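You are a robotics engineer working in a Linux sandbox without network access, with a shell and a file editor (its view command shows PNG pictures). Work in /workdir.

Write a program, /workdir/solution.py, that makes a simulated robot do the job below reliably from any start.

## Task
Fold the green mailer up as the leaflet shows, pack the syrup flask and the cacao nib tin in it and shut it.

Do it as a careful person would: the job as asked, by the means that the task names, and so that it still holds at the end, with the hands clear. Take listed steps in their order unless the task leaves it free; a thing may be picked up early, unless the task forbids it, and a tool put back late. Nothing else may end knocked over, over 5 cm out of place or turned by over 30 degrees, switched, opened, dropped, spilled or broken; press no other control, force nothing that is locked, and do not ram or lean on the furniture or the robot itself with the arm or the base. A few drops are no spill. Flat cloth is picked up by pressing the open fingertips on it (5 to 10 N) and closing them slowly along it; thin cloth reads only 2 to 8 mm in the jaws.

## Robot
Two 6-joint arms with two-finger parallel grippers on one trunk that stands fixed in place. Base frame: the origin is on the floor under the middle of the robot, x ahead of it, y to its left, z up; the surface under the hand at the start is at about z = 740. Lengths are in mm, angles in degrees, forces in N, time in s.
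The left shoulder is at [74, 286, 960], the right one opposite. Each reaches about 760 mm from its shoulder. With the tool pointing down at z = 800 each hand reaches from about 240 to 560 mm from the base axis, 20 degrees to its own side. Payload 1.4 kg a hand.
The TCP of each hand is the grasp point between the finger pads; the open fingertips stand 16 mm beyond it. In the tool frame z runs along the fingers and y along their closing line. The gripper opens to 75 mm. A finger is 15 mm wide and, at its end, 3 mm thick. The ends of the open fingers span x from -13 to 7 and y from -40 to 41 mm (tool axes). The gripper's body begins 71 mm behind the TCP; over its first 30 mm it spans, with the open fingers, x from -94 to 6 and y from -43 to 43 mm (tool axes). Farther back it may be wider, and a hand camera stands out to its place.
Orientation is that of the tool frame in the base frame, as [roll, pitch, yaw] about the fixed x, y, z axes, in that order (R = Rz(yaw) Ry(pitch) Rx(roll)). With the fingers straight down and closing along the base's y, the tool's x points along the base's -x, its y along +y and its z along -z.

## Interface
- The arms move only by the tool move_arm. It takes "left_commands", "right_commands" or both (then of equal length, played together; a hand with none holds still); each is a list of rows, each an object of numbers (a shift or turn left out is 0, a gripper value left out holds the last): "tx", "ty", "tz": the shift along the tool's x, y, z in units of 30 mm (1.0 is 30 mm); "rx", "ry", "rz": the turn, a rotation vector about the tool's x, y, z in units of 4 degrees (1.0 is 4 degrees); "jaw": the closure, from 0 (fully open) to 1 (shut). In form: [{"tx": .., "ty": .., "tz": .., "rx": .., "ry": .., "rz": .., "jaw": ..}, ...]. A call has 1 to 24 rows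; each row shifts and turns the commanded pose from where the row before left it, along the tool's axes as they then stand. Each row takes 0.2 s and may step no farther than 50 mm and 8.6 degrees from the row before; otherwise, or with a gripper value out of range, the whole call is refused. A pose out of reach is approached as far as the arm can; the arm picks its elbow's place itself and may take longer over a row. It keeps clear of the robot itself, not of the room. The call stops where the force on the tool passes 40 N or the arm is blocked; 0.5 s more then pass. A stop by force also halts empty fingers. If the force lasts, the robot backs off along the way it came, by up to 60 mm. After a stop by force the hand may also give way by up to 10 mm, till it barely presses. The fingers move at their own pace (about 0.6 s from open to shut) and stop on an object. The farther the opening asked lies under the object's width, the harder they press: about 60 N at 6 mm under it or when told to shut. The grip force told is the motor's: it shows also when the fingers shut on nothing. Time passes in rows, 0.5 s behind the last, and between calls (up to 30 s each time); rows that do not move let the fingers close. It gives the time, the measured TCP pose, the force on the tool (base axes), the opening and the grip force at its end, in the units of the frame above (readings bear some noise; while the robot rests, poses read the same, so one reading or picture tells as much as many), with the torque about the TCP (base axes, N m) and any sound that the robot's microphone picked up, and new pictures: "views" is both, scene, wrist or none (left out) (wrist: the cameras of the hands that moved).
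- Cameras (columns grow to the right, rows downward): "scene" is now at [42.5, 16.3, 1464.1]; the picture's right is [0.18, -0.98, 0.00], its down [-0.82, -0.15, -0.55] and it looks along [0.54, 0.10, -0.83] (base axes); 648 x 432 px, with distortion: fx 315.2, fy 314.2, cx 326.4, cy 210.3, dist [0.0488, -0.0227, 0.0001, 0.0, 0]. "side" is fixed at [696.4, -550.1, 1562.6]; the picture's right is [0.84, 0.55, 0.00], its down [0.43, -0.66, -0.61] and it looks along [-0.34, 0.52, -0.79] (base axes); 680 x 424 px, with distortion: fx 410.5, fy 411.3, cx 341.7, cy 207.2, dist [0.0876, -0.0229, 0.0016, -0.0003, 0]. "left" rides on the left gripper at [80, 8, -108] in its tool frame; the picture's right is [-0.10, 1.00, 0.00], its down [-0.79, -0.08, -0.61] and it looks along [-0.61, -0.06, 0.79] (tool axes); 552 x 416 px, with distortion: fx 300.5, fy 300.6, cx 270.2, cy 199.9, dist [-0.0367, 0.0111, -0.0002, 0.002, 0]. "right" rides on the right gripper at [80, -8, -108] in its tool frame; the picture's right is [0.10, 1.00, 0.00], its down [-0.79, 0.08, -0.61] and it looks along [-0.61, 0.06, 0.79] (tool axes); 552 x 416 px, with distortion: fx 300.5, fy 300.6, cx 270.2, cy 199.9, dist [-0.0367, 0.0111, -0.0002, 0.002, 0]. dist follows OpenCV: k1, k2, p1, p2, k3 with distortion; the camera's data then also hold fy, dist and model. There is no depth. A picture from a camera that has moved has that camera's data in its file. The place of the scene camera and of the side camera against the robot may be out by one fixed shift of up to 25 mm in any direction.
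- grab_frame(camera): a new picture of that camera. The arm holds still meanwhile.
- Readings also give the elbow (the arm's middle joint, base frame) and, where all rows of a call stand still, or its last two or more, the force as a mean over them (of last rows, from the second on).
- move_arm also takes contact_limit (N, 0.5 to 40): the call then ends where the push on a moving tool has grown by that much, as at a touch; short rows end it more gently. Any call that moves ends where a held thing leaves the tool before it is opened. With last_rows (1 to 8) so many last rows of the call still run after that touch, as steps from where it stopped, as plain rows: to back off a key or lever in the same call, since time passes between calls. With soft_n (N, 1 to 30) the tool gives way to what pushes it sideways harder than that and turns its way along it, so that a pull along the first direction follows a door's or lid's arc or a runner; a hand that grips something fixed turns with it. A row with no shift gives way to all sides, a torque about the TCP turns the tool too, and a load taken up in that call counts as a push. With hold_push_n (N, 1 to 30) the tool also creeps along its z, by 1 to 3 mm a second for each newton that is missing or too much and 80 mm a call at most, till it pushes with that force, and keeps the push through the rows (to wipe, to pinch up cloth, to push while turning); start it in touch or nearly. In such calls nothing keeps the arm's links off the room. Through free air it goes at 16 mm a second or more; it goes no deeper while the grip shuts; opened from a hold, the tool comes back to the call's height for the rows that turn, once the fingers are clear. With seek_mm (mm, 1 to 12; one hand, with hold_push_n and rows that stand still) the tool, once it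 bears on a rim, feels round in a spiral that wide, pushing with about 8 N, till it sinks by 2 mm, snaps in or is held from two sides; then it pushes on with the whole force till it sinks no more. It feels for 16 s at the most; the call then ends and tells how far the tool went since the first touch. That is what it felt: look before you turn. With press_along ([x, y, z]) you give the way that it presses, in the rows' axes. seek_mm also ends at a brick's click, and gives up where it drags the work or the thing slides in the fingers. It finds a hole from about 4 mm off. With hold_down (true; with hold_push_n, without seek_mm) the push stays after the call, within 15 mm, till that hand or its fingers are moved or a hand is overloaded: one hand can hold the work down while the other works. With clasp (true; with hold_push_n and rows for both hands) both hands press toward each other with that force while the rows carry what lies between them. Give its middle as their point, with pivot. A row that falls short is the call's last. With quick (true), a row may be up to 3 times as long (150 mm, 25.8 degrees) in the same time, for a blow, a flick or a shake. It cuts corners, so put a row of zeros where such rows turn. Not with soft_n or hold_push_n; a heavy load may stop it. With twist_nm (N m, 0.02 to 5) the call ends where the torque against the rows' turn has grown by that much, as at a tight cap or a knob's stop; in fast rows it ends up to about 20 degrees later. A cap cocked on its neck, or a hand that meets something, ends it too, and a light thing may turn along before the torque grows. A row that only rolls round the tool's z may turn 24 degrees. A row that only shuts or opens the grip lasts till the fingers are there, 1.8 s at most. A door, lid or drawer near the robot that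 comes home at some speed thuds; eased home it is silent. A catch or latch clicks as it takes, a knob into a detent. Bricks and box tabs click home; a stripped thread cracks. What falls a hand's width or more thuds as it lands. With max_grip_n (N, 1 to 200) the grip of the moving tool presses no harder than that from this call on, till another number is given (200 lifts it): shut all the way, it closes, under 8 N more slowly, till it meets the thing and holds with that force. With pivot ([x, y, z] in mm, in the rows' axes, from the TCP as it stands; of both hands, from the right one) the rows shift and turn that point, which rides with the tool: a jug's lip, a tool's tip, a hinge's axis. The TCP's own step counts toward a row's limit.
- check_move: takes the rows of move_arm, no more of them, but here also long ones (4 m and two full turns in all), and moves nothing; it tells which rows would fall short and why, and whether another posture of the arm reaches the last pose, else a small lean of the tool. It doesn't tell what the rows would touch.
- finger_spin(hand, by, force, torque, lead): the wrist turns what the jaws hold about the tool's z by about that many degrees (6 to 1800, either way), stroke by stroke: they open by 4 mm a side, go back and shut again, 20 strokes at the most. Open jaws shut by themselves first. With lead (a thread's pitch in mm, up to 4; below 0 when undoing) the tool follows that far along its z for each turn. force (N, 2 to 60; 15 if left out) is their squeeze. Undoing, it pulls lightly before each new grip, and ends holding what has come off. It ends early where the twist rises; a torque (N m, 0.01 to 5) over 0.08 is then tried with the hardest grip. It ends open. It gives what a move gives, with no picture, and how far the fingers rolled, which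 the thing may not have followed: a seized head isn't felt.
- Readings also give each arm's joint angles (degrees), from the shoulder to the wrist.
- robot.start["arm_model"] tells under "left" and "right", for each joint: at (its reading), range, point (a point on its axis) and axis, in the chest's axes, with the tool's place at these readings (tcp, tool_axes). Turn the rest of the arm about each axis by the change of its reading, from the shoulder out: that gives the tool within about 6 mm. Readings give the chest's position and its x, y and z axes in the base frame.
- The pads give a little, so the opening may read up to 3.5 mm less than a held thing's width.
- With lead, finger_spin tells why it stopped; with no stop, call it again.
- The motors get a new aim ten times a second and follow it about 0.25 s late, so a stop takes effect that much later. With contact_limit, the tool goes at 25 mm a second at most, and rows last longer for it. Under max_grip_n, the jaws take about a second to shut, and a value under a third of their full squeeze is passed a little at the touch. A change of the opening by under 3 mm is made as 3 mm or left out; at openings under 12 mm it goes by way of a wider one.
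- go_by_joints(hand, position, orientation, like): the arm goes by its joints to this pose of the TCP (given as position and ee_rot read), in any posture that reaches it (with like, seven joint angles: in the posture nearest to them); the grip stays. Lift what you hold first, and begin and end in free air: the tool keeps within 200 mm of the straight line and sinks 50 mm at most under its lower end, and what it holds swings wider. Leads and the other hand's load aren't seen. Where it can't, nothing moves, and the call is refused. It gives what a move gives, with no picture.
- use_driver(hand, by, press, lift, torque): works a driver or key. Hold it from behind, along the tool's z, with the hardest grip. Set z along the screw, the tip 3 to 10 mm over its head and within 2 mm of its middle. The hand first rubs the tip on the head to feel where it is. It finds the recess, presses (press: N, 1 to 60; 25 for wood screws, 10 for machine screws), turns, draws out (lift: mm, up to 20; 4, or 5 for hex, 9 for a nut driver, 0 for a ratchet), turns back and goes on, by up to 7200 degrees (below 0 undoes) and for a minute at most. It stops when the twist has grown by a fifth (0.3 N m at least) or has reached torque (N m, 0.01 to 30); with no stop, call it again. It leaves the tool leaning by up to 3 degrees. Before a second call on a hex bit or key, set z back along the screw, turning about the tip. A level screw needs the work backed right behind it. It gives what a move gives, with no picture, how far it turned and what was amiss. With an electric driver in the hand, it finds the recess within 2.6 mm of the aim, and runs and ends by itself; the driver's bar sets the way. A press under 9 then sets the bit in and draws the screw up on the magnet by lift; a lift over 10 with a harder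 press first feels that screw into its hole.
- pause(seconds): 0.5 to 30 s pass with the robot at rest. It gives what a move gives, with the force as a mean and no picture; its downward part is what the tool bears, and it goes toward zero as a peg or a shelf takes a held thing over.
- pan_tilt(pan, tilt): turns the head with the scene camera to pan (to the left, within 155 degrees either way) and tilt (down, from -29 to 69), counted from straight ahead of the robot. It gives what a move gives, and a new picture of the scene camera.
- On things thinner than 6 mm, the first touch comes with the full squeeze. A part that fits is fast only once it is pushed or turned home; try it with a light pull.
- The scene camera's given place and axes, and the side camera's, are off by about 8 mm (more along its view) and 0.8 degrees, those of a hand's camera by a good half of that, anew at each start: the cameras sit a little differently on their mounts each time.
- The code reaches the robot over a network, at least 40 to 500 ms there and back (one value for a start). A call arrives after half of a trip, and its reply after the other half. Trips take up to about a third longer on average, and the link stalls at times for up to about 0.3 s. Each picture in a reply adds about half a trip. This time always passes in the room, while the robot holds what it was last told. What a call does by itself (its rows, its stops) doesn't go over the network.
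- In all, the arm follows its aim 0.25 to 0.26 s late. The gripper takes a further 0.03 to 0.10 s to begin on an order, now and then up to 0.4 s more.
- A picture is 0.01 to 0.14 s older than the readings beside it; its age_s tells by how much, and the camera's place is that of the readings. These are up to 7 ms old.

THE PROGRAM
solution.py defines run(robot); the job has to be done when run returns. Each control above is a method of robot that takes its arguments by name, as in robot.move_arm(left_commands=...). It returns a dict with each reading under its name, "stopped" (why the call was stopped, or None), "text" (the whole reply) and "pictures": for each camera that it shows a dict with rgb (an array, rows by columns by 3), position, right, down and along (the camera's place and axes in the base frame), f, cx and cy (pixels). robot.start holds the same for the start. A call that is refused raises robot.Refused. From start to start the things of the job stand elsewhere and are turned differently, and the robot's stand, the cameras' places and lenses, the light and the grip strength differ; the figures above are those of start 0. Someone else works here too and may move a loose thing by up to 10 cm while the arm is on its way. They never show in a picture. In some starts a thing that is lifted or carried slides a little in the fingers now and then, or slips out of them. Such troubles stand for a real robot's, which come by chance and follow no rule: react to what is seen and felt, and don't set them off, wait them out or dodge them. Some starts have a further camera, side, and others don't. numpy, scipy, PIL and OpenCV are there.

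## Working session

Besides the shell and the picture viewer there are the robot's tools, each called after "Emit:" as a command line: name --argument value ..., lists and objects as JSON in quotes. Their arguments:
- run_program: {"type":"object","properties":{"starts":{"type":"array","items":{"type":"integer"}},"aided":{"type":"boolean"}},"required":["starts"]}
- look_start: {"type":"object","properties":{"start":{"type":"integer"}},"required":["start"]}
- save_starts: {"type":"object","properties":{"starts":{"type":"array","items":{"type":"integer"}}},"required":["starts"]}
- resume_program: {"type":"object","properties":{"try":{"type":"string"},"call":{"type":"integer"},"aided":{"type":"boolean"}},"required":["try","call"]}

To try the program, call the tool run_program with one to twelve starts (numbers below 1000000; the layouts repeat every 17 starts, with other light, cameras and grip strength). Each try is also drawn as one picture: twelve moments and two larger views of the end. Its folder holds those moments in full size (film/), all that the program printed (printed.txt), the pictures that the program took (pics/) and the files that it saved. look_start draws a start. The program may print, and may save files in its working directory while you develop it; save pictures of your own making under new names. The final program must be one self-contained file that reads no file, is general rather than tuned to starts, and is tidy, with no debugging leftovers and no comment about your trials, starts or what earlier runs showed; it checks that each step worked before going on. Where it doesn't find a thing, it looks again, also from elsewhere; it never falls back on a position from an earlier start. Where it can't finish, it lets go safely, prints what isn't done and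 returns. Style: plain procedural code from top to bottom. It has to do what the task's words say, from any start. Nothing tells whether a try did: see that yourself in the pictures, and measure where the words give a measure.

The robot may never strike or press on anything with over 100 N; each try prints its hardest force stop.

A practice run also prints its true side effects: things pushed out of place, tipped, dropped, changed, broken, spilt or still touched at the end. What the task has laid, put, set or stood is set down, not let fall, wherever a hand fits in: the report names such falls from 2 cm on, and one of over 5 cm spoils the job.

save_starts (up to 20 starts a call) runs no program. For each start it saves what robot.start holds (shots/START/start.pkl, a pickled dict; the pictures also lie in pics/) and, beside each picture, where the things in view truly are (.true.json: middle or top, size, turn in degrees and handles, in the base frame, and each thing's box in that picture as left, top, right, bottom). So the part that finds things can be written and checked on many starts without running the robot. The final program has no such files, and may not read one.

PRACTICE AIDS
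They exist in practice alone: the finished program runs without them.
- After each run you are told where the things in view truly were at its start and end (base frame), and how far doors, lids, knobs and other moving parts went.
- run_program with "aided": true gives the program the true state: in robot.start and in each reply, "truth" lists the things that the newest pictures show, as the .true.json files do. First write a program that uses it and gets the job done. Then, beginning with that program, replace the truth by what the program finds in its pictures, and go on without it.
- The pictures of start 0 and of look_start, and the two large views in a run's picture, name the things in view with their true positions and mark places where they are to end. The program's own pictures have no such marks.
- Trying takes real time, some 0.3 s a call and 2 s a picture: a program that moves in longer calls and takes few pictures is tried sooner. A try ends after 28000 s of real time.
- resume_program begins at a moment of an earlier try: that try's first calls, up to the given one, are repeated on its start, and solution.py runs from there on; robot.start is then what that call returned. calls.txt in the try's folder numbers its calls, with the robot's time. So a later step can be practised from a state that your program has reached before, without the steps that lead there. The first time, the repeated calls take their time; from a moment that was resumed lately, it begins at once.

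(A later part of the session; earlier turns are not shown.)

```bash
cd /workdir; cat core.py
```

```text
from collections import namedtuple

import cv2
import numpy as np
from scipy.optimize import least_squares
from scipy.spatial.transform import Rotation

HANDS = ('left', 'right')
TABLE = 740.0
CARD = 2.8
S = {}


# ---------------------------------------------------------------- geometry

def vec(*a):
    return np.array(a, float)


def norm(v):
    return float(np.linalg.norm(v))


def unit(v):
    return np.asarray(v, float) / norm(v)


def rv(v):
    return cv2.Rodrigues(np.radians(np.asarray(v, float)))[0]


def rlog(R):
    return Rotation.from_matrix(R).as_rotvec(degrees=True)


def rot(axis, angle):
    a = np.radians(np.asarray(angle, float))
    i, j = (axis + 1) % 3, (axis + 2) % 3
    R = np.zeros(a.shape + (3, 3))
    R[..., axis, axis] = 1
    R[..., i, i] = R[..., j, j] = np.cos(a)
    R[..., j, i] = np.sin(a)
    R[..., i, j] = -np.sin(a)
    return R


def frame(z, x):
    z = unit(z)
    x = unit(np.asarray(x, float) - z * (z @ x))
    return np.column_stack([x, np.cross(z, x), z])


def compose(a, b):
    return a[0] + a[1] @ b[0], a[1] @ b[1]


def invert(a):
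    return -a[1].T @ a[0], a[1].T


def blend(a, b, f):
    return a[0] + (b[0] - a[0]) * f, a[1] @ rv(rlog(a[1].T @ b[1]) * f)


# ---------------------------------------------------------------- arms

DOWN = frame([0, 0, -1], vec(-1, 0, 0))
TIP = vec(44, 0, 182.3)
LIMITS = np.array([[-148, 173], [-88, 118], [2, 175], [-88, 88], [2, 178], [-118, 118]], float)
STIFFNESS = vec(80, 80, 80, 10, 10, 10)
# place and turn of a working point of the hand, the force and moment (N, N mm) that it exerts there,
# and that point from the fingertips
Spot = namedtuple('Spot', 'p R push point')
# joint offsets, sag per N m, shift of the arm's foot, shift and turn of its camera
ARM_MEAN = vec(0, 0, 0, 0, 0, 0, 0, .05, .3, .7, .5, 0, 0, 0, 0, 0, 0, 0, 0, 0, 0)
ARM_SPREAD = vec(1, 1, 2, 3, 3, 3, .01, .15, .3, .8, .8, .01, 7, 4, 3, 5, 5, 5, .4, .4, .4)


def side(hand):
    return 1 if hand == 'left' else -1


def other(hand):
    return 'right' if hand == 'left' else 'left'


def spot(pose, push=(0, 0, 0), point=(0, 0, 0), twist=(0, 0, 0)):
    return Spot(vec(*pose[0]), pose[1], vec(*push, *twist), vec(*point))


def chain(hand, q):
    """Fingertip poses, joint places and joint axes for rows of joint angles."""
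    s = side(hand)
    q = np.atleast_2d(q)
    links = [[60, 300 * s, 960], [20, 0, 0], [0, 0, 264], [-60, 0, 245], [0, 0, -74], [0, 0, 0]]
    signs = vec(-s, 1, 1, 1, s, s)
    angles = (q - [0, 0, 0, 180, 90, 0]) * signs
    p, R, places, axes = np.zeros((len(q), 3)), np.tile(np.eye(3), (len(q), 1, 1)), [], []
    for k, axis in enumerate((2, 1, 1, 1, 0, 2)):
        p = p + R @ vec(*links[k])
        R = R @ rot(axis, angles[:, k])
        places.append(p)
        axes.append(R[:, :, axis] * signs[k])
    R = R @ DOWN
    return p + R @ TIP, R, np.stack(places, 1), np.stack(axes, 1)


def ik(hand, pose):
    """Joint angles for a fingertip pose, and their margin to the limits."""
    s = side(hand)
    w = pose[0] - pose[1] @ TIP - [60, s * 300, 960]
    heading = np.degrees(np.arctan2(w[1], w[0]))
    M = rot(2, -heading) @ pose[1] @ DOWN.T
    pitch = np.arctan2(M[0, 2], M[2, 2])
    swing = np.degrees(np.arcsin(np.clip(-M[1, 2], -1, 1)))
    roll = np.degrees(np.arctan2(M[1, 0], M[1, 1]))
    r, z = np.hypot(w[0], w[1]) - 20 + 74 * np.sin(pitch), w[2] + 74 * np.cos(pitch)
    fore, d = np.hypot(60, 245), np.hypot(r, z)
    bend = np.arccos(np.clip((d * d - 264 ** 2 - fore ** 2) / (528 * fore), -1, 1))
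    upper = np.degrees(np.arctan2(r, z) - np.arctan2(fore * np.sin(bend), 264 + fore * np.cos(bend)))
    elbow = np.degrees(bend + np.arctan2(60, 245))
    q = vec(-s * heading, upper, elbow, np.degrees(pitch) + 180 - upper - elbow, 90 + s * swing, s * roll)
    return q, min((q - LIMITS[:, 0]).min(), (LIMITS[:, 1] - q).min(), (264 + fore - d) / 2)


def true_poses(hand, q, x):
    """Where the fingertips really are at the joint readings q, given the arm's errors x."""
    _, R, O, A = chain(hand, q)
    load = np.zeros((len(O), 6))
    masses = [(1.2, (O[:, 1] + O[:, 2]) / 2, 2), (1.0, (O[:, 2] + O[:, 3]) / 2, 3),
              (.45, .3 * O[:, 3] + .7 * O[:, 4], 4), (1.1, O[:, 4] + R @ vec(5, 0, 55), 6)]
    for mass, place, k in masses:
        load[:, :k] += (np.cross(place[:, None] - O, [0, 0, -.00981 * mass]) * A).sum(-1)[:, :k]
    p, R, _, _ = chain(hand, q + x[:6] + x[6:12] * load)
    return p + x[12:15], R


def corrected(hand, pose, bend=0):
    """The true pose at a pose as read; bend is a further turn of the joints."""
    q = ik(hand, pose)[0]
    p0, R0, _, _ = chain(hand, q)
    p, R = true_poses(hand, q + bend, S['arm'][hand])
    return pose[0] + p[0] - p0[0], R[0] @ R0[0].T @ pose[1]


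def commanded(hand, goal):
    """What to command so that the soft arm gets to a spot and pushes there as the spot says."""
    pose = goal.p - goal.R @ goal.point, goal.R
    guess = pose[0], rv(rlog(pose[1]))
    for _ in range(4):
        p, R = corrected(hand, guess)
        guess = guess[0] + pose[0] - p, guess[1] @ rv(rlog(R.T @ pose[1]))
    q = ik(hand, guess)[0]
    p0, R0, O, A = chain(hand, q)
    torque = ((np.cross(goal.p - O[0], goal.push[:3]) + goal.push[3:]) * A[0]).sum(1) / 1000
    p, R, _, _ = chain(hand, q + torque * (np.degrees(1 / STIFFNESS) + S['arm'][hand][6:12]))
    return guess[0] + p[0] - p0[0], R[0] @ R0[0].T @ guess[1]


def reading(hand, reply=None):
    reply = reply or S['reply']
    R = Rotation.from_euler('xyz', reply[hand + '_ee_rot'], degrees=True).as_matrix()
    return vec(*reply[hand + '_position']) + 16 * R[:, 2], R


def tip(hand):
    """The true pose of the fingertips, with what the load bends beyond the motors."""
    pose = reading(hand)
    torque = STIFFNESS * np.radians(ik(hand, pose)[0] - ik(hand, S['command'][hand])[0])
    return corrected(hand, pose, torque * S['arm'][hand][6:12])


def here(hand):
    """The spot where the hand's working point is."""
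    p, R = tip(hand)
    point = S['aim'][hand].point
    return Spot(p + R @ point, R, np.zeros(6), point)


def force(hand):
    return vec(*S['reply'][hand + '_ft_force'])


def rest_at_reading(hand):
    S['command'][hand] = reading(hand)
    S['aim'][hand] = here(hand)


def begin(robot):
    S.update(robot=robot, reply=robot.start, arm={h: ARM_MEAN.copy() for h in HANDS}, command={})
    S['aim'] = {h: Spot(None, None, None, np.zeros(3)) for h in HANDS}
    for h in HANDS:
        rest_at_reading(h)


def between(a, b, f):
    return Spot(*blend(a, b, f), a.push + (b.push - a.push) * f, a.point + (b.point - a.point) * f)


def rows_for(hand, spots):
    rows, (p, R) = [], S['command'][hand]
    for goal in spots:
        q, Q = commanded(hand, goal)
        step = np.r_[R.T @ (q - 16 * Q[:, 2] - p + 16 * R[:, 2]) / 30, rlog(R.T @ Q) / 4]
        rows.append(dict(zip(('tx', 'ty', 'tz', 'rx', 'ry', 'rz'), step.tolist())))
        p, R = q, Q
    return rows, (p, R)


def move(step=35.0, gap=None, gradual=False, rest=0, **options):
    """Take one hand or both through lists of spots, in step; False if the call ended early."""
    paths = {h: options.pop(h) for h in HANDS if h in options}
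    paths = {h: [S['aim'][h]] + (path if isinstance(path, list) else [path]) for h, path in paths.items()}
    legs = max(len(path) for path in paths.values())
    spots = {h: [] for h in paths}
    for k in range(1, legs):
        ends = {h: (path + path[-1:] * legs)[k - 1:k + 1] for h, path in paths.items()}
        n = 1
        for h, (a, b) in ends.items():
            c, d = commanded(h, a), commanded(h, b)
            n = max(n, norm(b.p - a.p) / step, norm(d[0] - c[0]) / max(step, 15), norm(rlog(c[1].T @ d[1])) / 7)
        for h, (a, b) in ends.items():
            spots[h] += [between(a, b, f) for f in np.linspace(0, 1, int(np.ceil(n)) + 1)[1:]]
    spots = {h: path + path[-1:] * rest for h, path in spots.items()}
    count = max(len(path) for path in spots.values())
    began = {h: S['reply'][h + '_opening'] for h in spots}
    for first in range(0, count, 24):
        arguments = {k: v for k, v in options.items() if k != 'views' or first + 24 >= count}
        for h, path in spots.items():
            rows, S['command'][h] = rows_for(h, path[first:first + 24])
            opening = gap.get(h) if isinstance(gap, dict) else gap
            if opening is not None:
                for k, row in enumerate(rows, first + 1):
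                    share = min(1, k / (count - rest)) if gradual else 1
                    row['jaw'] = float(np.clip(1 - (began[h] + (opening - began[h]) * share) / 75, 0, 1))
            arguments[h + '_commands'], S['aim'][h] = rows, path[first:first + 24][-1]
        S['reply'] = reply = S['robot'].move_arm(**arguments)
        if reply['stopped'] or 'as far as the arm can' in reply['text']:
            for h in paths:
                rest_at_reading(h)
            return False
    return True


# ---------------------------------------------------------------- cameras

def camera_pose(picture):
    u, _, v = np.linalg.svd(np.column_stack([picture['right'], picture['down'], picture['along']]))
    return vec(*picture['position']), u @ v


def project(picture, pose, points):
    Y = (np.asarray(points, float) - pose[0]) @ pose[1]
    z = np.maximum(Y[..., 2], 5)
    x, y = Y[..., 0] / z, Y[..., 1] / z
    k1, k2, p1, p2, k3 = picture.get('dist', np.zeros(5))
    r = np.minimum(x * x + y * y, 2.5)
    g = 1 + r * (k1 + r * (k2 + r * k3))
    return np.stack([picture['f'] * (x * g + 2 * p1 * x * y + p2 * (r + 2 * x * x)) + picture['cx'],
                     picture.get('fy', picture['f']) * (y * g + p1 * (r + 2 * y * y) + 2 * p2 * x * y)
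                     + picture['cy']], -1)


def sample(image, uv):
    return cv2.remap(image, np.float32(uv[..., 0]), np.float32(uv[..., 1]), cv2.INTER_LINEAR)


def mount(hand, x):
    p, R = S['mount'][hand]
    return p + x[15:18], rv(x[18:21]) @ R


HALF = np.array([(0, -114.6), (7, -117.5), (10, -124.6), (93, -124.6), (93, -122.5), (120, -121), (143, -108),
                 (143, -62), (140, -58.8), (93, -58.8), (93, -57.2), (163.5, -57.2), (163.5, -53.2), (235.7, -50.8),
                 (235.7, 50.8), (163.5, 53.2), (163.5, 57.2), (93, 57.2), (93, 58.8), (140, 58.8), (143, 62),
                 (143, 108), (120, 121), (93, 122.5), (83, 127), (100, 131.7), (112.5, 138.3), (125, 148.7),
                 (135, 161), (142.5, 174), (142.5, 207.5), (83, 229), (83, 236), (77.7, 236), (77.7, 279),
                 (75.5, 288), (69, 295), (60, 297.3), (0, 297.3)], float)
OUTLINE = np.vstack([HALF, HALF[-2:0:-1] * [-1, 1]])


def rim(polygon, step=4.0):
    """Points along an anticlockwise polygon, and their outward normals."""
    points, normals = [], []
    for a, b in zip(polygon, np.roll(polygon, -1, 0)):
        n = int(norm(b - a) / step)
        for k in range(n):
            points.append([*(a + (b - a) * (k + .5) / n), 0])
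            normals.append(unit([b[1] - a[1], a[0] - b[0], 0]))
    return np.array(points), np.array(normals)


def fit_flat(picture, pose, search=10):
    """The camera's pose against the flat blank, from the blank's outline, with its information matrix."""
    p, R = pose
    image = cv2.GaussianBlur(picture['rgb'].astype(np.float32), (0, 0), .7)
    red = image[..., 0].copy()
    green = np.float32((image[..., 1] > 1.15 * red) & (image[..., 1] > 40))
    bright = np.float32((red > 100) & (image[..., 1] < 1.1 * red))
    edge, N = rim(OUTLINE)
    soft = cv2.GaussianBlur(green - bright, (0, 0), 3)
    turns = [R @ rv([a, b, 0]) for a in range(-search, search + 1) for b in range(-search, search + 1)]
    scores = [sample(soft, project(picture, (p, Q), np.stack([edge - 4 * N, edge + 4 * N]))) for Q in turns]
    R = turns[np.argmax([np.maximum(v[0], 0) @ np.maximum(-v[1], 0) for v in scores])]
    for reach in (14, 9, 5, 3, 3):
        P = edge + np.outer(((p - edge) * N).sum(1) < 0, [0, 0, CARD])
        uv = project(picture, (p, R), P)
        n = (project(picture, (p, R), P + np.cross([0, 0, 1], N)) - uv)[:, ::-1] * [1, -1]
        n *= (np.sign(((project(picture, (p, R), P + N) - uv) * n).sum(1)) / (np.hypot(*n.T) + 1e-9))[:, None]
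        s = np.arange(-reach - 4, reach + 4.1, .5)
        lines = uv[:, None] + s[None, :, None] * n[:, None]
        values = sample(red, lines)
        slope = values[:, 9:-7] - values[:, 7:-9]
        good = slope * (sample(green, lines)[:, :-16] > .9) * (sample(bright, lines)[:, 16:] > .9)
        i = np.arange(len(P))
        k = np.clip(np.argmax(good * np.exp(-(s[8:-8] / reach) ** 2 / 2), 1), 1, good.shape[1] - 2)
        ok = (good[i, k] > 12) & ((P - p) @ R[:, 2] > 30)
        if ok.sum() < 40:
            return None
        bend = np.minimum(slope[i, k - 1] - 2 * slope[i, k] + slope[i, k + 1], -1e-3)
        offset = s[8:-8][k] + .5 * np.clip(.5 * (slope[i, k - 1] - slope[i, k + 1]) / bend, -1, 1)
        found = uv + offset[:, None] * n

        def misses(x):
            d = project(picture, (p + x[:3], rv(x[3:]) @ R), P[ok]) - found[ok]
            return np.r_[(d * n[ok]).sum(1), x[:3] / 20, x[3:] / 5]

        fit = least_squares(misses, np.zeros(6), loss='cauchy', f_scale=reach / 4)
        p, R = p + fit.x[:3], rv(fit.x[3:]) @ R
    if np.median(abs(fit.fun)) > .7:
        return None
    spread = 2 * np.linalg.inv(fit.jac.T @ fit.jac) + np.diag([.5] * 3 + [.1] * 3) ** 2
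    return dict(pose=(p, R), count=int(ok.sum()), weight=np.linalg.cholesky(np.linalg.inv(spread)).T)


def fingertips(hand, reply):
    """Pairs of (point in the fingertip frame, its pixel) for the finger ends in a wrist picture."""
    picture, gap = reply['pictures'][hand], reply[hand + '_opening']
    pairs = []
    for y in ((-gap / 2 - 1, gap / 2 + 1) if gap > 20 else (0,)):
        point = vec(5.5, y, 0)
        u, v = np.int32(project(picture, S['mount'][hand], point)) - [45, 35]
        patch = cv2.GaussianBlur(picture['rgb'][v:v + 80, u:u + 90, 1].astype(np.float32), (0, 0), .6)
        patch = cv2.resize(patch, None, fx=4, fy=4, interpolation=cv2.INTER_CUBIC)
        dark = np.percentile(patch[-40:], 12)
        level = (dark + np.percentile(patch[:60], 40)) / 2
        for _ in range(2):
            count, labels, stats, _ = cv2.connectedComponentsWithStats(np.uint8(patch < level))
            rooted = [k for k in range(1, count) if stats[k, 1] + stats[k, 3] == len(patch) and stats[k, 1] > 24]
            if not rooted:
                break
            k = max(rooted, key=lambda j: stats[j, 4])
            top = stats[k, 1]
            columns = np.nonzero(labels[top:top + 10] == k)[1]
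            above = patch[top - 20:top - 8, int(columns.mean())].mean()
            level = (patch[top + 10:top + 24, int(columns.mean())].mean() + above) / 2
        else:
            if np.ptp(columns) < 56 and above > 1.4 * dark:
                pairs.append((point, vec(u + (columns.mean() + .5) / 4 - .5, v + top / 4 - .5)))
    return pairs


def box_frame(x):
    return vec(x[0], x[1], TABLE), rot(2, x[2])


def calibrate(views, tips, lenses, guess, spread):
    """Fit both arms' errors and the blank's place to wrist views of the blank and of the fingertips."""
    def unpack(y):
        arms = {h: ARM_MEAN + ARM_SPREAD * y[3 + 21 * k:24 + 21 * k] for k, h in enumerate(HANDS)}
        return guess + spread * y[:3], arms

    def misses(y):
        place, arms = unpack(y)
        out = []
        for h in HANDS:
            m = mount(h, arms[h])
            out += [(project(lenses[h], m, point) - pixel) / .7 for point, pixel in tips[h]]
            if views[h]:
                for view, *pose in zip(views[h], *true_poses(h, np.array([v['q'] for v in views[h]]), arms[h])):
                    p, R = compose(invert(box_frame(place)), compose(pose, m))
                    turn = np.degrees(cv2.Rodrigues(R @ view['pose'][1].T)[0][:, 0])
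                    out.append(view['weight'] @ np.r_[p - view['pose'][0], turn])
        r = np.concatenate(out)
        return np.r_[y, r / (1 + r * r / 4) ** .25]

    fit = least_squares(misses, np.zeros(45))
    S['place'], S['arm'] = unpack(fit.x)
    return float(np.sqrt(np.mean(fit.fun[45:] ** 2)))
```

```bash
cd /workdir; cat box.py dev.py mk.sh last.sh
```

```text
# ---------------------------------------------------------------- the mailer

# each panel's parent, a point of its crease and the way it extends from there, in the flat blank
CREASES = {'fw': ('base', (0, -56.5), (0, -1)), 'bw': ('base', (0, 56.5), (0, 1)),
           'l': ('bw', (0, 125.6), (0, 1)), 'tf': ('l', (0, 235.3), (0, 1))}
for letter, sign in (('r', 1), ('l', -1)):
    for name, parent, x in (('ow', 'base', 93.2), ('wt', letter + 'ow', 162.3), ('iw', letter + 'wt', 169),
                            ('fe', 'fw', 90), ('be', 'bw', 90), ('lw', 'l', 82)):
        CREASES[letter + name] = parent, (sign * x, 0), (sign, 0)


def panel(name, folds):
    """The pose that takes the flat blank to where this panel is, given the angles of the creases."""
    if name == 'base':
        return np.zeros(3), np.eye(3)
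    parent, point, way = CREASES[name]
    point, R = vec(*point, CARD / 2), rv(np.cross([*way, 0], [0, 0, 1]) * folds.get(name, 0))
    return compose(panel(parent, folds), (point - R @ point, R))


def on(name, folds, point):
    p, R = panel(name, folds)
    return p + R @ vec(*point)


def ori(hand, yaw=0, out=0, back=0):
    """Fingers down in the mailer's axes: yaw 0 has the camera to the front, 90 to the hand's own side;
    the hand leans out to that side and back toward the robot."""
    s = side(hand)
    return rv([back, -s * out, 0]) @ rot(2, 90 - s * yaw) @ DOWN


def at(p, R, push=(0, 0, 0), point=(0, 0, 0), twist=(0, 0, 0)):
    """A spot given in the mailer's axes."""
    axes = S['box'][1]
    return spot(compose(S['box'], (vec(*p), R)), axes @ vec(*push), point, axes @ vec(*twist))


def local(pose):
    return compose(invert(S['box']), pose)

import pickle,time
T0=time.time()
np.set_printoptions(precision=1, suppress=True, linewidth=200)
LOG=[]
def log(*a):
    LOG.append(' '.join(str(x) for x in a)); open('out.txt','w').write('\n'.join(LOG)+'\n')
def show(tag,*hands):
    r=S['reply']
    extra=[l for l in r['text'].split('\n') if not l.startswith(('t:','left_','right_','chest','head','left joints','right joints'))]
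    log(tag,'t',r['t'],*[f"| {h[0]} {local(here(h))[0]} lag {local(S['aim'][h])[0]-local(here(h))[0]} F {S['box'][1].T@force(h)} o {r[h+'_opening']:.0f}" for h in hands],'|',angles(),*[e[-110:] for e in extra])
def angles():
    T=S['reply'].get('truth',[]); o=[]
    for t in T:
        if 'now' in t and abs(t['now'])>1.5: o.append(''.join(w[0] for w in t['name'].split()[2:])+'=%.0f'%t['now'])
    for t in T:
        if t['name']=='green mailer': o.append('box(%d,%d,%d,%d,t%d)'%(*t['centre'],t['yaw'],t['tilt']))
    return ' '.join(sorted(o))
def ang(n):
    for t in S['reply'].get('truth',[]):
        if 'now' in t and ''.join(w[0] for w in t['name'].split()[2:])==n: return t['now']
def snap(*cams):
    for c in cams:
        r=S['robot'].grab_frame(camera=c); S['reply']={**S['reply'],**{k:r[k] for k in ('truth','pictures') if k in r}}
def plain(x):
    if isinstance(x,np.ndarray): return np.round(x,6).tolist()
    if isinstance(x,dict): return {k:plain(v) for k,v in x.items()}
    if isinstance(x,(list,tuple)): return [plain(v) for v in x]
    if isinstance(x,np.generic): return x.item()
    return x
def mark(name):
    open(name+'.state','w').write(repr(plain({k:S[k] for k in S if k not in ('robot','reply')}))); log('MARK',name,'t',S['reply']['t'],'calls',len(REC))
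REC=[]
class Spy:
    def __init__(s,r): s.r=r; s.start=r.start
    def __getattr__(s,n):
        f=getattr(s.r,n)
        def g(**k):
            o=f(**k)
            REC.append((n,{a:b for a,b in k.items() if 'commands' not in a},dict(S['command']),{a:b for a,b in o.items() if a!='pictures'}))
            pickle.dump(REC,open('rec.pkl','wb'))
            return o
        return g
def unplain(v):
    if isinstance(v,dict): return {k:unplain(x) for k,x in v.items()}
    if not isinstance(v,list) or not v: return v
    try: a=np.array(v,float)
    except ValueError: return tuple(unplain(x) for x in v)
    return Rotation.from_matrix(a).as_matrix() if a.shape==(3,3) and abs(np.linalg.det(a)-1)<.01 else a
def restore(robot,st):
    begin(Spy(robot)); S.update(unplain(st))
    if 'box' not in S: S['box']=box_frame(S['place'])
    S.setdefault('folds',{})
    for h in HANDS:
        a=S['aim'][h]; S['aim'][h]=Spot(a[0],a[1],np.r_[a[2],0,0,0][:6],a[3]) if 'aim' in st else spot(corrected(h,S['command'][h]))
def truth_place(r):
    d={t['name']:t for t in r['truth']}; P=lambda n:np.array(d['green mailer '+n]['centre'][:2])
    v=sum(P('right '+n)-P('left '+n) for n in('inner wall','wall top','outer wall','front ear','back ear') if 'green mailer right '+n in d and 'green mailer left '+n in d)
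    return vec(*d['green mailer']['centre'][:2],np.degrees(np.arctan2(v[1],v[0])))
def park(h): return spot((vec(280,330*side(h),940),DOWN))
class Stop(Exception): pass
def go(tag=None,**k):
    hands=[h for h in HANDS if h in k]; ok=move(**k)
    if tag or not ok: show(tag or 'FAIL',*hands)
    if not ok: raise Stop
def run(robot):
    try: main(robot)
    except Stop: log('stopped')
def A(*n): return [ang(k) for k in n]
def dry(): return globals().get('DRY')
def true_place(guess):
    if dry(): S['place']=np.array(guess,float)
    else: snap('scene'); S['place']=truth_place(S['reply'])
    S['box']=box_frame(S['place'])

def true_box(guess):
    if dry(): S['place']=np.array(guess,float)
    else:
        snap('scene'); t=[t for t in S['reply']['truth'] if t['name']=='green mailer']
        if t: S['place']=vec(*t[0]['centre'][:2],t[0]['yaw'])
    S['box']=box_frame(S['place'])
def tilted(edge,y,yaw,angle):
    R=rot(2,yaw)@rot(0,-angle); return vec(*edge)-R@vec(0,y,0),R
def pad(h,lean,roll=0,yaw=0):
    s=side(h); return rot(2,s*yaw)@rot(1,-s*lean)@rot(0,roll)@ori(h)
def finger(R,way,gap,x=0,up=0):
    """the tip of the finger that lies toward way"""
    return x,np.sign(R[:,1]@vec(*way))*gap/2,-up
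def near(tag,h,goal,tol=3,tries=3,mask=(1,1,1),**k):
    """move, then shift the command by what is missing"""
    path=goal if isinstance(goal,list) else [goal]; goal=path[-1]; go(**{h:path},**k); bias=np.zeros(3); B=S['box'][1]; n=0
    for n in range(tries):
        lag=B@(B.T@(goal.p-here(h).p)*mask)
        if norm(lag)<tol or dry(): break
        bias=bias+lag; go(**{h:goal._replace(p=goal.p+bias)})
    log(tag,'t',S['reply']['t'],h[0],local(here(h))[0],'bias',B.T@bias,'F',B.T@force(h),'o%.0f'%S['reply'][h+'_opening'],'|',angles(),*[l for l in S['reply']['text'].split('\n') if 'sound' in l or 'click' in l])
#!/bin/bash
# mk.sh exp.py [statefile]
( cat core.py; [ -f box.py ] && cat box.py; cat dev.py; [ -n "$2" ] && echo "ST=$(cat $2)"; cat $1 ) > solution.py
python3 -m py_compile solution.py
#!/bin/bash
d=$(ls -d runs/*/ | tail -1); echo $d; cut -c1-${1:-220} ${d}out.txt
```

```bash
cd /workdir; for f in e7.py e8.py e9.py e10.py e11.py e12.py e13.py; do echo "#### $f"; cat $f; done
```

```text
#### e7.py
def pad(h,lean,roll=0,yaw=0):
    s=side(h); return rot(2,s*yaw)@rot(1,-s*lean)@rot(0,roll)@ori(h)
def tilted(edge,y,yaw,angle):
    R=rot(2,yaw)@rot(0,-angle); return vec(*edge)-R@vec(0,y,0),R
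def main(robot):
    restore(robot,ST); snap('scene'); a='right'; b=other(a); s=-side(a); w='r' if s>0 else 'l'; n=(w+'ow',w+'wt',w+'iw')
    gap=40
    def P(R,x,z,N=0,T=0,up=0): return at((s*x,-5,z),R,(-s*N,0,T),(5,-np.sign(R[2,1])*gap/2,-up))
    Rb=ori(b,90,25); H=lambda z,F=0: at((0,0,z),Rb,(0,0,-F))
    R1=pad(a,12,5,10); R2=pad(a,30,5,10); R3=pad(a,55,5,10)
    go(gap={a:gap,b:66},**{a:P(R1,245,60),b:H(60)})
    go('down',step=20,**{a:[P(R1,243,14),P(R1,243,0,0,-2.5)],b:[H(8),H(5,14)]}); z0=local(here(a))[0][2]; mark('held')
    go('lift',step=4,**{a:[P(R1,236,z0,2,-2.5),P(R1,236,z0,3.5,-2.5),P(R1,236,z0,3,0),P(R1,235,z0+14,3,1)]}); log('    ',A(*n))
    go('off',step=12,**{a:[P(R1,235,z0+14),P(R1,250,z0+16),P(R2,246,z0+10),P(R2,244,z0+1,0,-2.5)]}); log('    ',A(*n))
    go('scoop',step=5,**{a:[P(R2,236,z0+1,3.5,-2.5),P(R3,235,z0+2,3.5,-2),P(R3,215,z0+2,2.5,-1)]}); log('    ',A(*n))
    mark('under')
    G=(vec(s*206,10,CARD/2),rot(2,-s*30)@ori(a,0,90))
    def held(box,psi): return compose(compose(box,panel(n[2],dict.fromkeys(n,psi/3))),G)
    S['folds']=dict.fromkeys(n,9); g=held(S['box'],27)
    low=(0,-np.sign(g[1][2,1])*gap/2,0)
    go('raise',step=10,**{a:spot(g,point=low)}); log('    ',A(*n))
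    go('pinch',step=7,gap=0,rest=2,**{a:spot(g)}); log('    ',A(*n))
    G=compose(invert(compose(S['box'],panel(n[2],S['folds']))),tip(a)); log('G',G[0])
    B0=S['box']; yaw0=S['place'][2]; e0=B0[0]+B0[1]@[0,297.3,0]; e1=vec(545,-s*40,TABLE); yaw1=-90-s*20
    B1=tilted(e1,297.3,yaw1,48); RB=rot(0,90)@ori(b,90,10)
    K=lambda d:spot(compose(B1,(vec(-s*35,-56.5+d,CARD/2),RB)))
    go('leave',gap=75,**{b:[H(8),H(150),K(-100)]}); mark('pinched')
    path=[spot(held(tilted(e0+(e1-e0)*f,297.3,yaw0+(yaw1-yaw0)*f,rho),psi)) for rho,f,psi in ((8,0,22),(16,0,18),(24,.2,15),(32,.5,15),(40,.8,15),(48,1,15))]
    S['box']=B1; S['folds']=dict.fromkeys(n,5)
    go('roll',step=25,**{a:path}); snap('scene','side',b); log('    want',B1[0],angles()); mark('rolled')
    go('reach',step=20,**{b:K(12)}); go('shut',gap=0,rest=4,**{b:K(12)})
    g=S['aim'][a]; go('open',gap=40,rest=2,**{a:g})
    S['folds']={}
    go('away',**{a:[g._replace(p=g.p-70*g.R[:,2]),park(a)._replace(p=vec(280,-s*380,940))]}); snap('scene','side',b); mark('handed')
    GB=(vec(-s*35,-56.5+12,CARD/2),RB)
    def hang(x,h,beta,F=0,M=0,yaw=-90,y=0):
        S['box']=tilted((x,y,TABLE+h),56.5,yaw,beta); S['folds']=dict(bw=beta-np.degrees(np.arcsin(h/241)))
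        p,R=compose(S['box'],GB); c=vec(x,y,TABLE+h)+S['box'][1]@[-s*35,0,0]
        return spot((c,R),(0,0,-F),R.T@(c-p),M*S['box'][1][:,0])
    go('lower',step=25,**{b:[hang(370,150,55,1,-200,-90-s*12,s*8),hang(345,90,65,2,-400,-90-s*4),hang(332,30,80,3,-400)]}); log('    ',A('bw','l','tf','fw'))
    go('press',step=15,**{b:[hang(330,0,90,9,-400)]}); log('    ',A('bw','l','tf','fw'))
    go('over',step=15,**{b:[hang(330,0,108,9,-400)]}); log('    ',A('bw','l','tf','fw')); snap('side')
    go('back',step=15,**{b:[hang(330,0,88,5),hang(330,0,88,0)]}); log('    ',A('bw','l','tf','fw'))
    go('open',gap=50,rest=3,**{b:S['aim'][b]}); snap('scene','side',b); log('    ',angles()); mark('tipped')
#### e8.py
def pad(h,lean,roll=0,yaw=0):
    s=side(h); return rot(2,s*yaw)@rot(1,-s*lean)@rot(0,roll)@ori(h)
def tilted(edge,y,yaw,angle):
    R=rot(2,yaw)@rot(0,-angle); return vec(*edge)-R@vec(0,y,0),R
def main(robot):
    restore(robot,ST); snap('scene'); a='right'; b=other(a); s=-side(a); w='r' if s>0 else 'l'; n=(w+'ow',w+'wt',w+'iw')
    G=compose(invert(compose(S['box'],panel(n[2],S['folds']))),tip(a))
    def held(box,f): return compose(compose(box,panel(n[2],dict(zip(n,(9-4*f,9-9*f,9-9*f))))),G)
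    B0=S['box']; yaw0=S['place'][2]; e0=B0[0]+B0[1]@[0,297.3,0]; e1=vec(545,0,TABLE); yaw1=-90-s*10
    B1=tilted(e1,297.3,yaw1,48); RB=rot(0,90)@ori(b,90,10)
    K=lambda d:spot(compose(B1,(vec(-s*35,-56.5+d,CARD/2),RB)))
    go(**{b:K(-100)})
    path=[spot(held(tilted(e0+(e1-e0)*f,297.3,yaw0+(yaw1-yaw0)*f,rho),psi)) for rho,f,psi in ((8,0,.3),(16,0,.6),(24,.2,.9),(32,.5,1),(40,.8,1),(48,1,1))]
    S['box']=B1; S['folds']={n[0]:5}
    go('roll',step=25,**{a:path}); snap('scene','side',b); log('    want',B1[0],angles()); mark('rolled')
    go('reach',step=20,**{b:K(12)}); go('shut',gap=0,rest=4,**{b:K(12)})
    if S['reply'][b+'_opening']<1 and not dry(): return
    g=S['aim'][a]; go('open',gap=40,rest=2,**{a:g})
    S['folds']={}
    go('away',**{a:[g._replace(p=g.p-70*g.R[:,2]),park(a)._replace(p=vec(280,-s*380,940))]}); snap('scene','side',b); mark('handed')
    GB=(vec(-s*35,-56.5+12,CARD/2),RB)
    def hang(x,h,beta,F=0,M=0,yaw=-90,y=0):
        S['box']=tilted((x,y,TABLE+h),56.5,yaw,beta); S['folds']=dict(bw=beta-np.degrees(np.arcsin(h/241)))
        p,R=compose(S['box'],GB); c=vec(x,y,TABLE+h)+S['box'][1]@[-s*35,0,0]
        return spot((c,R),(0,0,-F),R.T@(c-p),M*S['box'][1][:,0])
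    go('lower',step=25,**{b:[hang(370,150,55,1,-200,-90-s*6,s*8),hang(345,90,65,2,-400,-90-s*2),hang(332,30,80,3,-400)]}); log('    ',A('bw','l','tf','fw'))
    go('press',step=15,**{b:[hang(330,0,90,9,-400)]}); log('    ',A('bw','l','tf','fw'))
    go('over',step=15,**{b:[hang(330,0,108,9,-400)]}); log('    ',A('bw','l','tf','fw')); snap('side')
    go('back',step=15,**{b:[hang(330,0,88,5),hang(330,0,88,0)]}); log('    ',A('bw','l','tf','fw'))
    go('open',gap=50,rest=3,**{b:S['aim'][b]}); snap('scene','side',b); log('    ',angles()); mark('tipped')
#### e9.py
def tilted(edge,y,yaw,angle):
    R=rot(2,yaw)@rot(0,-angle); return vec(*edge)-R@vec(0,y,0),R
def main(robot):
    restore(robot,ST); snap('scene'); a='right'; b=other(a); s=-side(a)
    RB=rot(0,90)@ori(b,90,10); GB=(vec(-s*35,-56.5+1,CARD/2),RB); Y=-90+s*48
    def hang(x,h,beta,F=0,M=0,yaw=Y,y=0,G=GB):
        S['box']=tilted((x,y,TABLE+h),56.5,yaw,beta); S['folds']=dict(bw=beta-np.degrees(np.arcsin(h/241)))
        p,R=compose(S['box'],G); c=vec(x,y,TABLE+h)+S['box'][1]@[-s*35,0,0]
        return spot((c,R),(0,0,-F),R.T@(c-p),M*S['box'][1][:,0])
    go('lower',step=25,**{b:[hang(370,150,55,1,-100,-90-s*6,s*8),hang(375,100,62,1,-150,-90+s*20,0),hang(380,55,70,2,-200)]})
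    go('press',step=15,**{b:[hang(380,20,80,3,-300),hang(380,0,90,9,-380)]})
    go('over',step=15,**{b:[hang(380,0,136,12,-570)]})
    go('back',step=15,**{b:[hang(380,0,90,7,-240),hang(380,0,56,1)]})
    G2=(vec(-s*35,-56.5-32,CARD/2),rot(0,90)@ori(b,90,25)); g=hang(380,0,56)
    go('open',gap=10,rest=1,**{b:g}); g=spot(compose(S['box'],G2)); go('out',step=15,**{b:g}); go('shut',gap=0,rest=3,**{b:g})
    def front(c,yaw,tilt,phi,F=0,M=0):
        S['box']=tilted(c,-56.5,yaw,tilt); S['folds']=dict(bw=55,fw=phi-tilt)
        p,R=compose(compose(S['box'],panel('fw',S['folds'])),G2); c=c+S['box'][1]@[-s*35,0,1.4]
        return spot((c,R),(0,0,-F),R.T@(c-p),M*S['box'][1][:,0])
    C=lambda t:compose(tilted((380,0,TABLE),56.5,Y,t),(vec(0,-56.5,0),np.eye(3)))[0]
    c0=vec(370,0,TABLE)
    go('down',step=20,**{b:[front(C(35),Y,35,62,1,-110),front((C(12)+c0)/2+[0,0,12],Y,12,72,2,-250),front(c0,Y,0,85,6,-360)]})
    go('over',step=15,**{b:[front(c0,Y,0,136,9,-570)]}); snap('side')
    c1=vec(375-56.5,0,TABLE)
    go('turn',step=20,**{b:[front(c0,Y,0,90,4,-240),front(c0,Y,0,80,2,-170),front(c1,-90,0,80,2,-170)]})
    g=S['aim'][b]._replace(push=np.zeros(6)); go('open',gap=75,rest=2,**{b:g})
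    go('away',**{b:[g._replace(p=g.p+[0,0,70]),park(b)]}); snap('scene','side'); log(angles()); mark('walls')
#### e10.py
def ears():
    for t in (-1,1):
        def P(h,z,gap,F=0,dx=0,y=17):
            R=ori(h,-90,25,9*t); return at((-side(h)*(116+dx),t*y,z),R,(0,0,-F),finger(R,(0,-t,0),gap))
        both=lambda f:{h:f(h) for h in HANDS}
        go(gap=75,**both(lambda h:[P(h,85,75,0,60,36),P(h,26,75,0,0,36),P(h,18,75)]))
        go('on',step=8,**both(lambda h:P(h,6,75,6)))
        go('ear',step=4,gap=8,gradual=True,**both(lambda h:P(h,6,8,6))); snap('side')
        go('off',step=15,gap=75,gradual=True,**both(lambda h:P(h,6,75,6)))
        go(**both(lambda h:[P(h,18,75),P(h,26,75,0,0,36),P(h,85,75,0,60,36)])); true_box((368,8,-90)); log(angles())
def holder(b):
    s=side(b); Rb=ori(b,0,20,0)
    return lambda z,F=0,N=0: at((-s*38-s*z*.3,-5,z),Rb,(s*N,0,-F))
def door(a,stay=False):
    b=other(a); s=-side(a); w='r' if s>0 else 'l'; n=(w+'ow',w+'wt',w+'iw'); gap=40
    def P(R,x,z,N=0,T=0,gap=40): return at((s*x,5,z),R,(-s*N,0,T),finger(R,(s,0,-.5),gap,5))
    H=holder(b)
    R1=pad(a,12,5,10); R2=pad(a,30,5,10); R3=pad(a,55,5,10)
    go(gap={a:gap,b:30},**{a:[P(R1,245,130),P(R1,245,60)],b:[H(110),H(60)]})
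    go('down',step=20,**{a:[P(R1,243,14),P(R1,243,0,0,-2.5)],b:[H(8),H(5,18)]}); z0=local(here(a))[0][2]
    go('lift',step=4,**{a:[P(R1,236,z0,2,-2.5),P(R1,236,z0,3.5,-2.5),P(R1,236,z0,3,0),P(R1,235,z0+16,3,1)]})
    go('off',step=12,**{a:[P(R1,235,z0+16),P(R1,250,z0+18),P(R2,246,z0+10),P(R2,244,z0+1,0,-2.5)]})
    go('scoop',step=6,**{a:[P(R2,236,z0+1,3.5,-2.5),P(R3,235,z0+2,3.5,-2),P(R3,215,z0+2,2.5,-1)]})
    def D(angle,r,lean,F):
        c,n_=np.cos(np.radians(angle)),np.sin(np.radians(angle))
        return P(pad(a,lean),93.2+r*c+1.4*n_,1.4+r*n_-1.4*c,F*n_,F*c,75)
    go('raise',step=12,gap=75,gradual=True,**{a:D(20,85,60,1)})
    S['folds'].update({n[0]:60,w+'fe':70,w+'be':70})
    go('raise',step=12,**{a:[D(35,72,60,2),D(60,64,50,4)]}); snap('side')
    S['folds'].update({n[0]:118,w+'fe':130,w+'be':130})
    go('over',step=12,**{a:[D(90,62,40,6),D(118,62,30,8)],b:[H(5,18,1),H(5,18,3)]}); snap('side')
    S['folds'].update({n[0]:45,w+'fe':62,w+'be':62})
    go('back',step=20,**{a:[D(90,64,40,3),D(60,68,50,1),D(38,72,55,0),D(38,170,55,0)],b:[H(5,18)]*4})
    if not stay: go(**{a:park(a),b:[H(8),H(110)]})
    snap('side','scene'); log(angles())
def wrap(a):
    b=other(a); s=-side(a); w='r' if s>0 else 'l'; n=(w+'ow',w+'wt',w+'iw'); gap=56
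    def W(lean,x,z,N=0,T=0,gap=56):
        R=pad(a,lean); return at((s*x,0,z),R,(-s*N,0,-T),finger(R,(s,0,-.5),gap))
    def F(*f): S['folds'].update(zip(n,f))
    go(gap=gap,**{a:[W(55,270,110),W(68,250,45)]})
    F(70,25,25); go('w1',step=15,**{a:[W(68,180,35),W(68,115,45,2.5)]}); snap('side')
    F(90,25,25); go('w2',step=12,**{a:W(55,96,52,5,.5)}); snap('side')
    F(90,40,40); go('w3',step=12,**{a:W(25,96,56,4,2)}); snap('side')
    F(90,55,55); go('w4',step=12,**{a:W(0,96,52,3,3)}); snap('side'); mark('w4')
    F(90,70,70); go('w5',step=8,gap=40,gradual=True,**{a:W(0,96,25,2,3,40)}); snap('side')
    F(90,90,90); go('w6',step=3,gap=20,gradual=True,**{a:W(0,96,22,1,2,20)})
    go('w7',gap=0,max_grip_n=15,rest=6,**{a:W(0,96,22,0,1,10)}); snap('side','scene',a,b); log(angles()); mark('w7')
def main(robot):
    restore(robot,ST); S['folds']=dict(fw=70,bw=60); true_box((368,8,-90))
    ears(); mark('ears')
    door('right',True); mark('rdoor')
    wrap('right')
#### e11.py
def main(robot):
    restore(robot,ST); S['folds']=dict(fw=70,bw=56); true_box((368,8,-90)); a='left'; b='right'
    Rb=ori(b,90,38); H=lambda z,F=0: at((60+z*.6,38,z),Rb,(0,0,-F))
    def D(f,lean,F,r=55,off=0):
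        c,n=np.cos(np.radians(f)),np.sin(np.radians(f)); S['folds']['fw']=min(f,175); e=3+off
        return at((-40,-56.5-r*c-e*n,1.4+r*n-e*c),ori(a,90,32,lean),(0,F*n,F*c))
    go(gap=0,**{a:[at((-60,-95,130),ori(a,90,32,5)),D(70,15,0,50,22)],b:[H(130),H(40)]})
    go('hold',step=15,**{b:[H(8),H(6,20)]})
    go('push',step=12,**{a:[D(70,20,1,55),D(90,20,3),D(115,15,5),D(136,5,7)]})
    for f,F in ((150,10),(165,18),(172,30)):
        go('press',step=12,**{a:D(f,0,F)}); snap('side')
        if not dry() and f>160 and ang('fw') and ang('fw')<145 and F>20: break
    go('back',step=12,**{a:[D(136,5,4),D(115,15,2),D(90,25,0),D(85,25,0,55,15),D(85,25,0,130,30)]}); snap('side','scene'); show('end',a)
#### e12.py
def wrap(a):
    b=other(a); s=-side(a); w='r' if s>0 else 'l'; n=(w+'ow',w+'wt',w+'iw')
    def W(lean,x,z,N=0,T=0,gap=58):
        R=pad(a,lean); return at((s*x,0,z),R,(-s*N,0,-T),finger(R,(s,0,-.5),gap))
    def F(*f): S['folds'].update(zip(n,f))
    F(63,55,3); go('free',gap=58,**{a:[W(0,80,60),W(15,110,110),W(35,175,100)]}); snap('side'); show('rest',a)
    F(80,60,3); go('w1',step=15,**{a:[W(35,150,76),W(35,120,64,1,.5)]})
    F(90,65,5); near('w2',a,W(35,97,52,1.5,1),step=12,mask=(1,0,1)); snap('side')
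    F(90,80,20); near('w4',a,W(0,97,52,0,3),step=12,mask=(1,0,1)); snap('side',b); mark('w4')
    F(90,80,60); near('w5',a,W(0,97,25,0,3,40),step=8,gap=40,gradual=True,mask=(1,0,0)); snap('side',b)
    F(90,90,80); near('w6',a,W(0,97,22,0,2,20),step=3,gap=20,gradual=True,mask=(1,0,0)); mark('w6')
    near('w7',a,W(0,97,22,0,1,10),gap=0,max_grip_n=15,rest=6,mask=(1,0,0)); snap('side','scene',a,b); log(angles()); mark('w7')
    near('w8',a,W(0,97,22,0,1,10),gap=0,max_grip_n=200,rest=6,mask=(1,0,0)); snap('side',b); log(angles())
def main(robot):
    restore(robot,ST); S['folds'].update(fw=45,bw=45,lbe=10,lfe=10)
    wrap('right')
#### e13.py
def W(a,lean,x,z,N=0,T=0,gap=58):
    s=-side(a); R=rot(0,17)@pad(a,lean); return at((s*x,-14,z),R,(-s*N,0,-T),finger(R,(s,0,-.5),gap))
def lift_wall(a,t):
    s=-side(a); R=rot(2,s*t*20)@ori(a,90,58 if t>0 else 45,0); y0=112 if t>0 else 98
    P=lambda x,y,z,F=0: at((s*x,t*y,z),R,(0,-t*F,0))
    S['folds']['fw' if t<0 else 'bw']=55 if t<0 else 44
    go(gap=0,**{a:[P(200,y0-20,90),P(160,y0+10,40),P(72,y0,28)]})
    S['folds']['fw' if t<0 else 'bw']=80
    near('wall',a,P(72,68,38,3),step=12,mask=(0,1,0),tol=3)
    S['folds']['fw' if t<0 else 'bw']=70
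    go('left',**{a:[P(72,88,36),P(170,100,60),P(200,80,100)]})
def wrap(a):
    b=other(a); s=-side(a); w='r' if s>0 else 'l'; n=(w+'ow',w+'wt',w+'iw')
    def F(*f): S['folds'].update(zip(n,f))
    F(63,55,3); go('free',gap=58,**{a:[W(a,35,200,110),W(a,35,175,100)]}); snap('side')
    F(80,60,3); go('w1',step=15,**{a:[W(a,35,150,76),W(a,35,120,64,1,.5)]})
    F(90,65,5); near('w2',a,W(a,35,98,52,.5,1),step=12,mask=(1,0,1)); snap('side')
    S['folds'].update(fw=88,bw=88)
    F(90,80,20); go('w3',step=12,**{a:W(a,15,98,56,-.5,3)})
    F(90,80,20); go('w4',step=12,**{a:W(a,0,98,55,-1,4)}); snap('side',b); mark('w4')
    F(90,80,60); go('w5',step=6,gap=44,gradual=True,**{a:W(a,0,97,35,0,4,44)}); snap('side',b)
    F(90,90,80); go('w6',step=3,gap=22,gradual=True,**{a:W(a,0,96,24,0,2,22)}); mark('w6')
    go('w7',gap=0,max_grip_n=20,rest=6,**{a:W(a,0,96,22,0,1,10)}); snap('side','scene',a,b); log(angles()); mark('w7')
    go('w8',gap=0,max_grip_n=200,rest=6,**{a:W(a,0,96,22,0,1,10)}); snap('side',b); log(angles())
    go('open',gap=50,rest=3,**{a:W(a,0,96,22,0,0,10)}); snap('side',b); log(angles())
def main(robot):
    restore(robot,ST); S['folds'].update(fw=55,bw=45,lbe=10,lfe=10,row=65,rwt=63,riw=3,rfe=85,rbe=76)
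    R=pad('right',35); S['aim']['right']=at((175,0,100),R,point=finger(R,(1,0,-.5),58)); S['command']['right']=commanded('right',S['aim']['right'])
    Rb=ori('left',90,32); g=S['aim']['left']._replace(push=np.zeros(6))
    go('hold',gap=50,left=[g,g._replace(p=g.p+[0,0,40]),at((-45,-8,40),Rb),at((-35,-8,10),Rb),at((-35,-8,7,),Rb,(0,0,-18))])
    lift_wall('right',1); lift_wall('right',-1); mark('raised')
    wrap('right')
```

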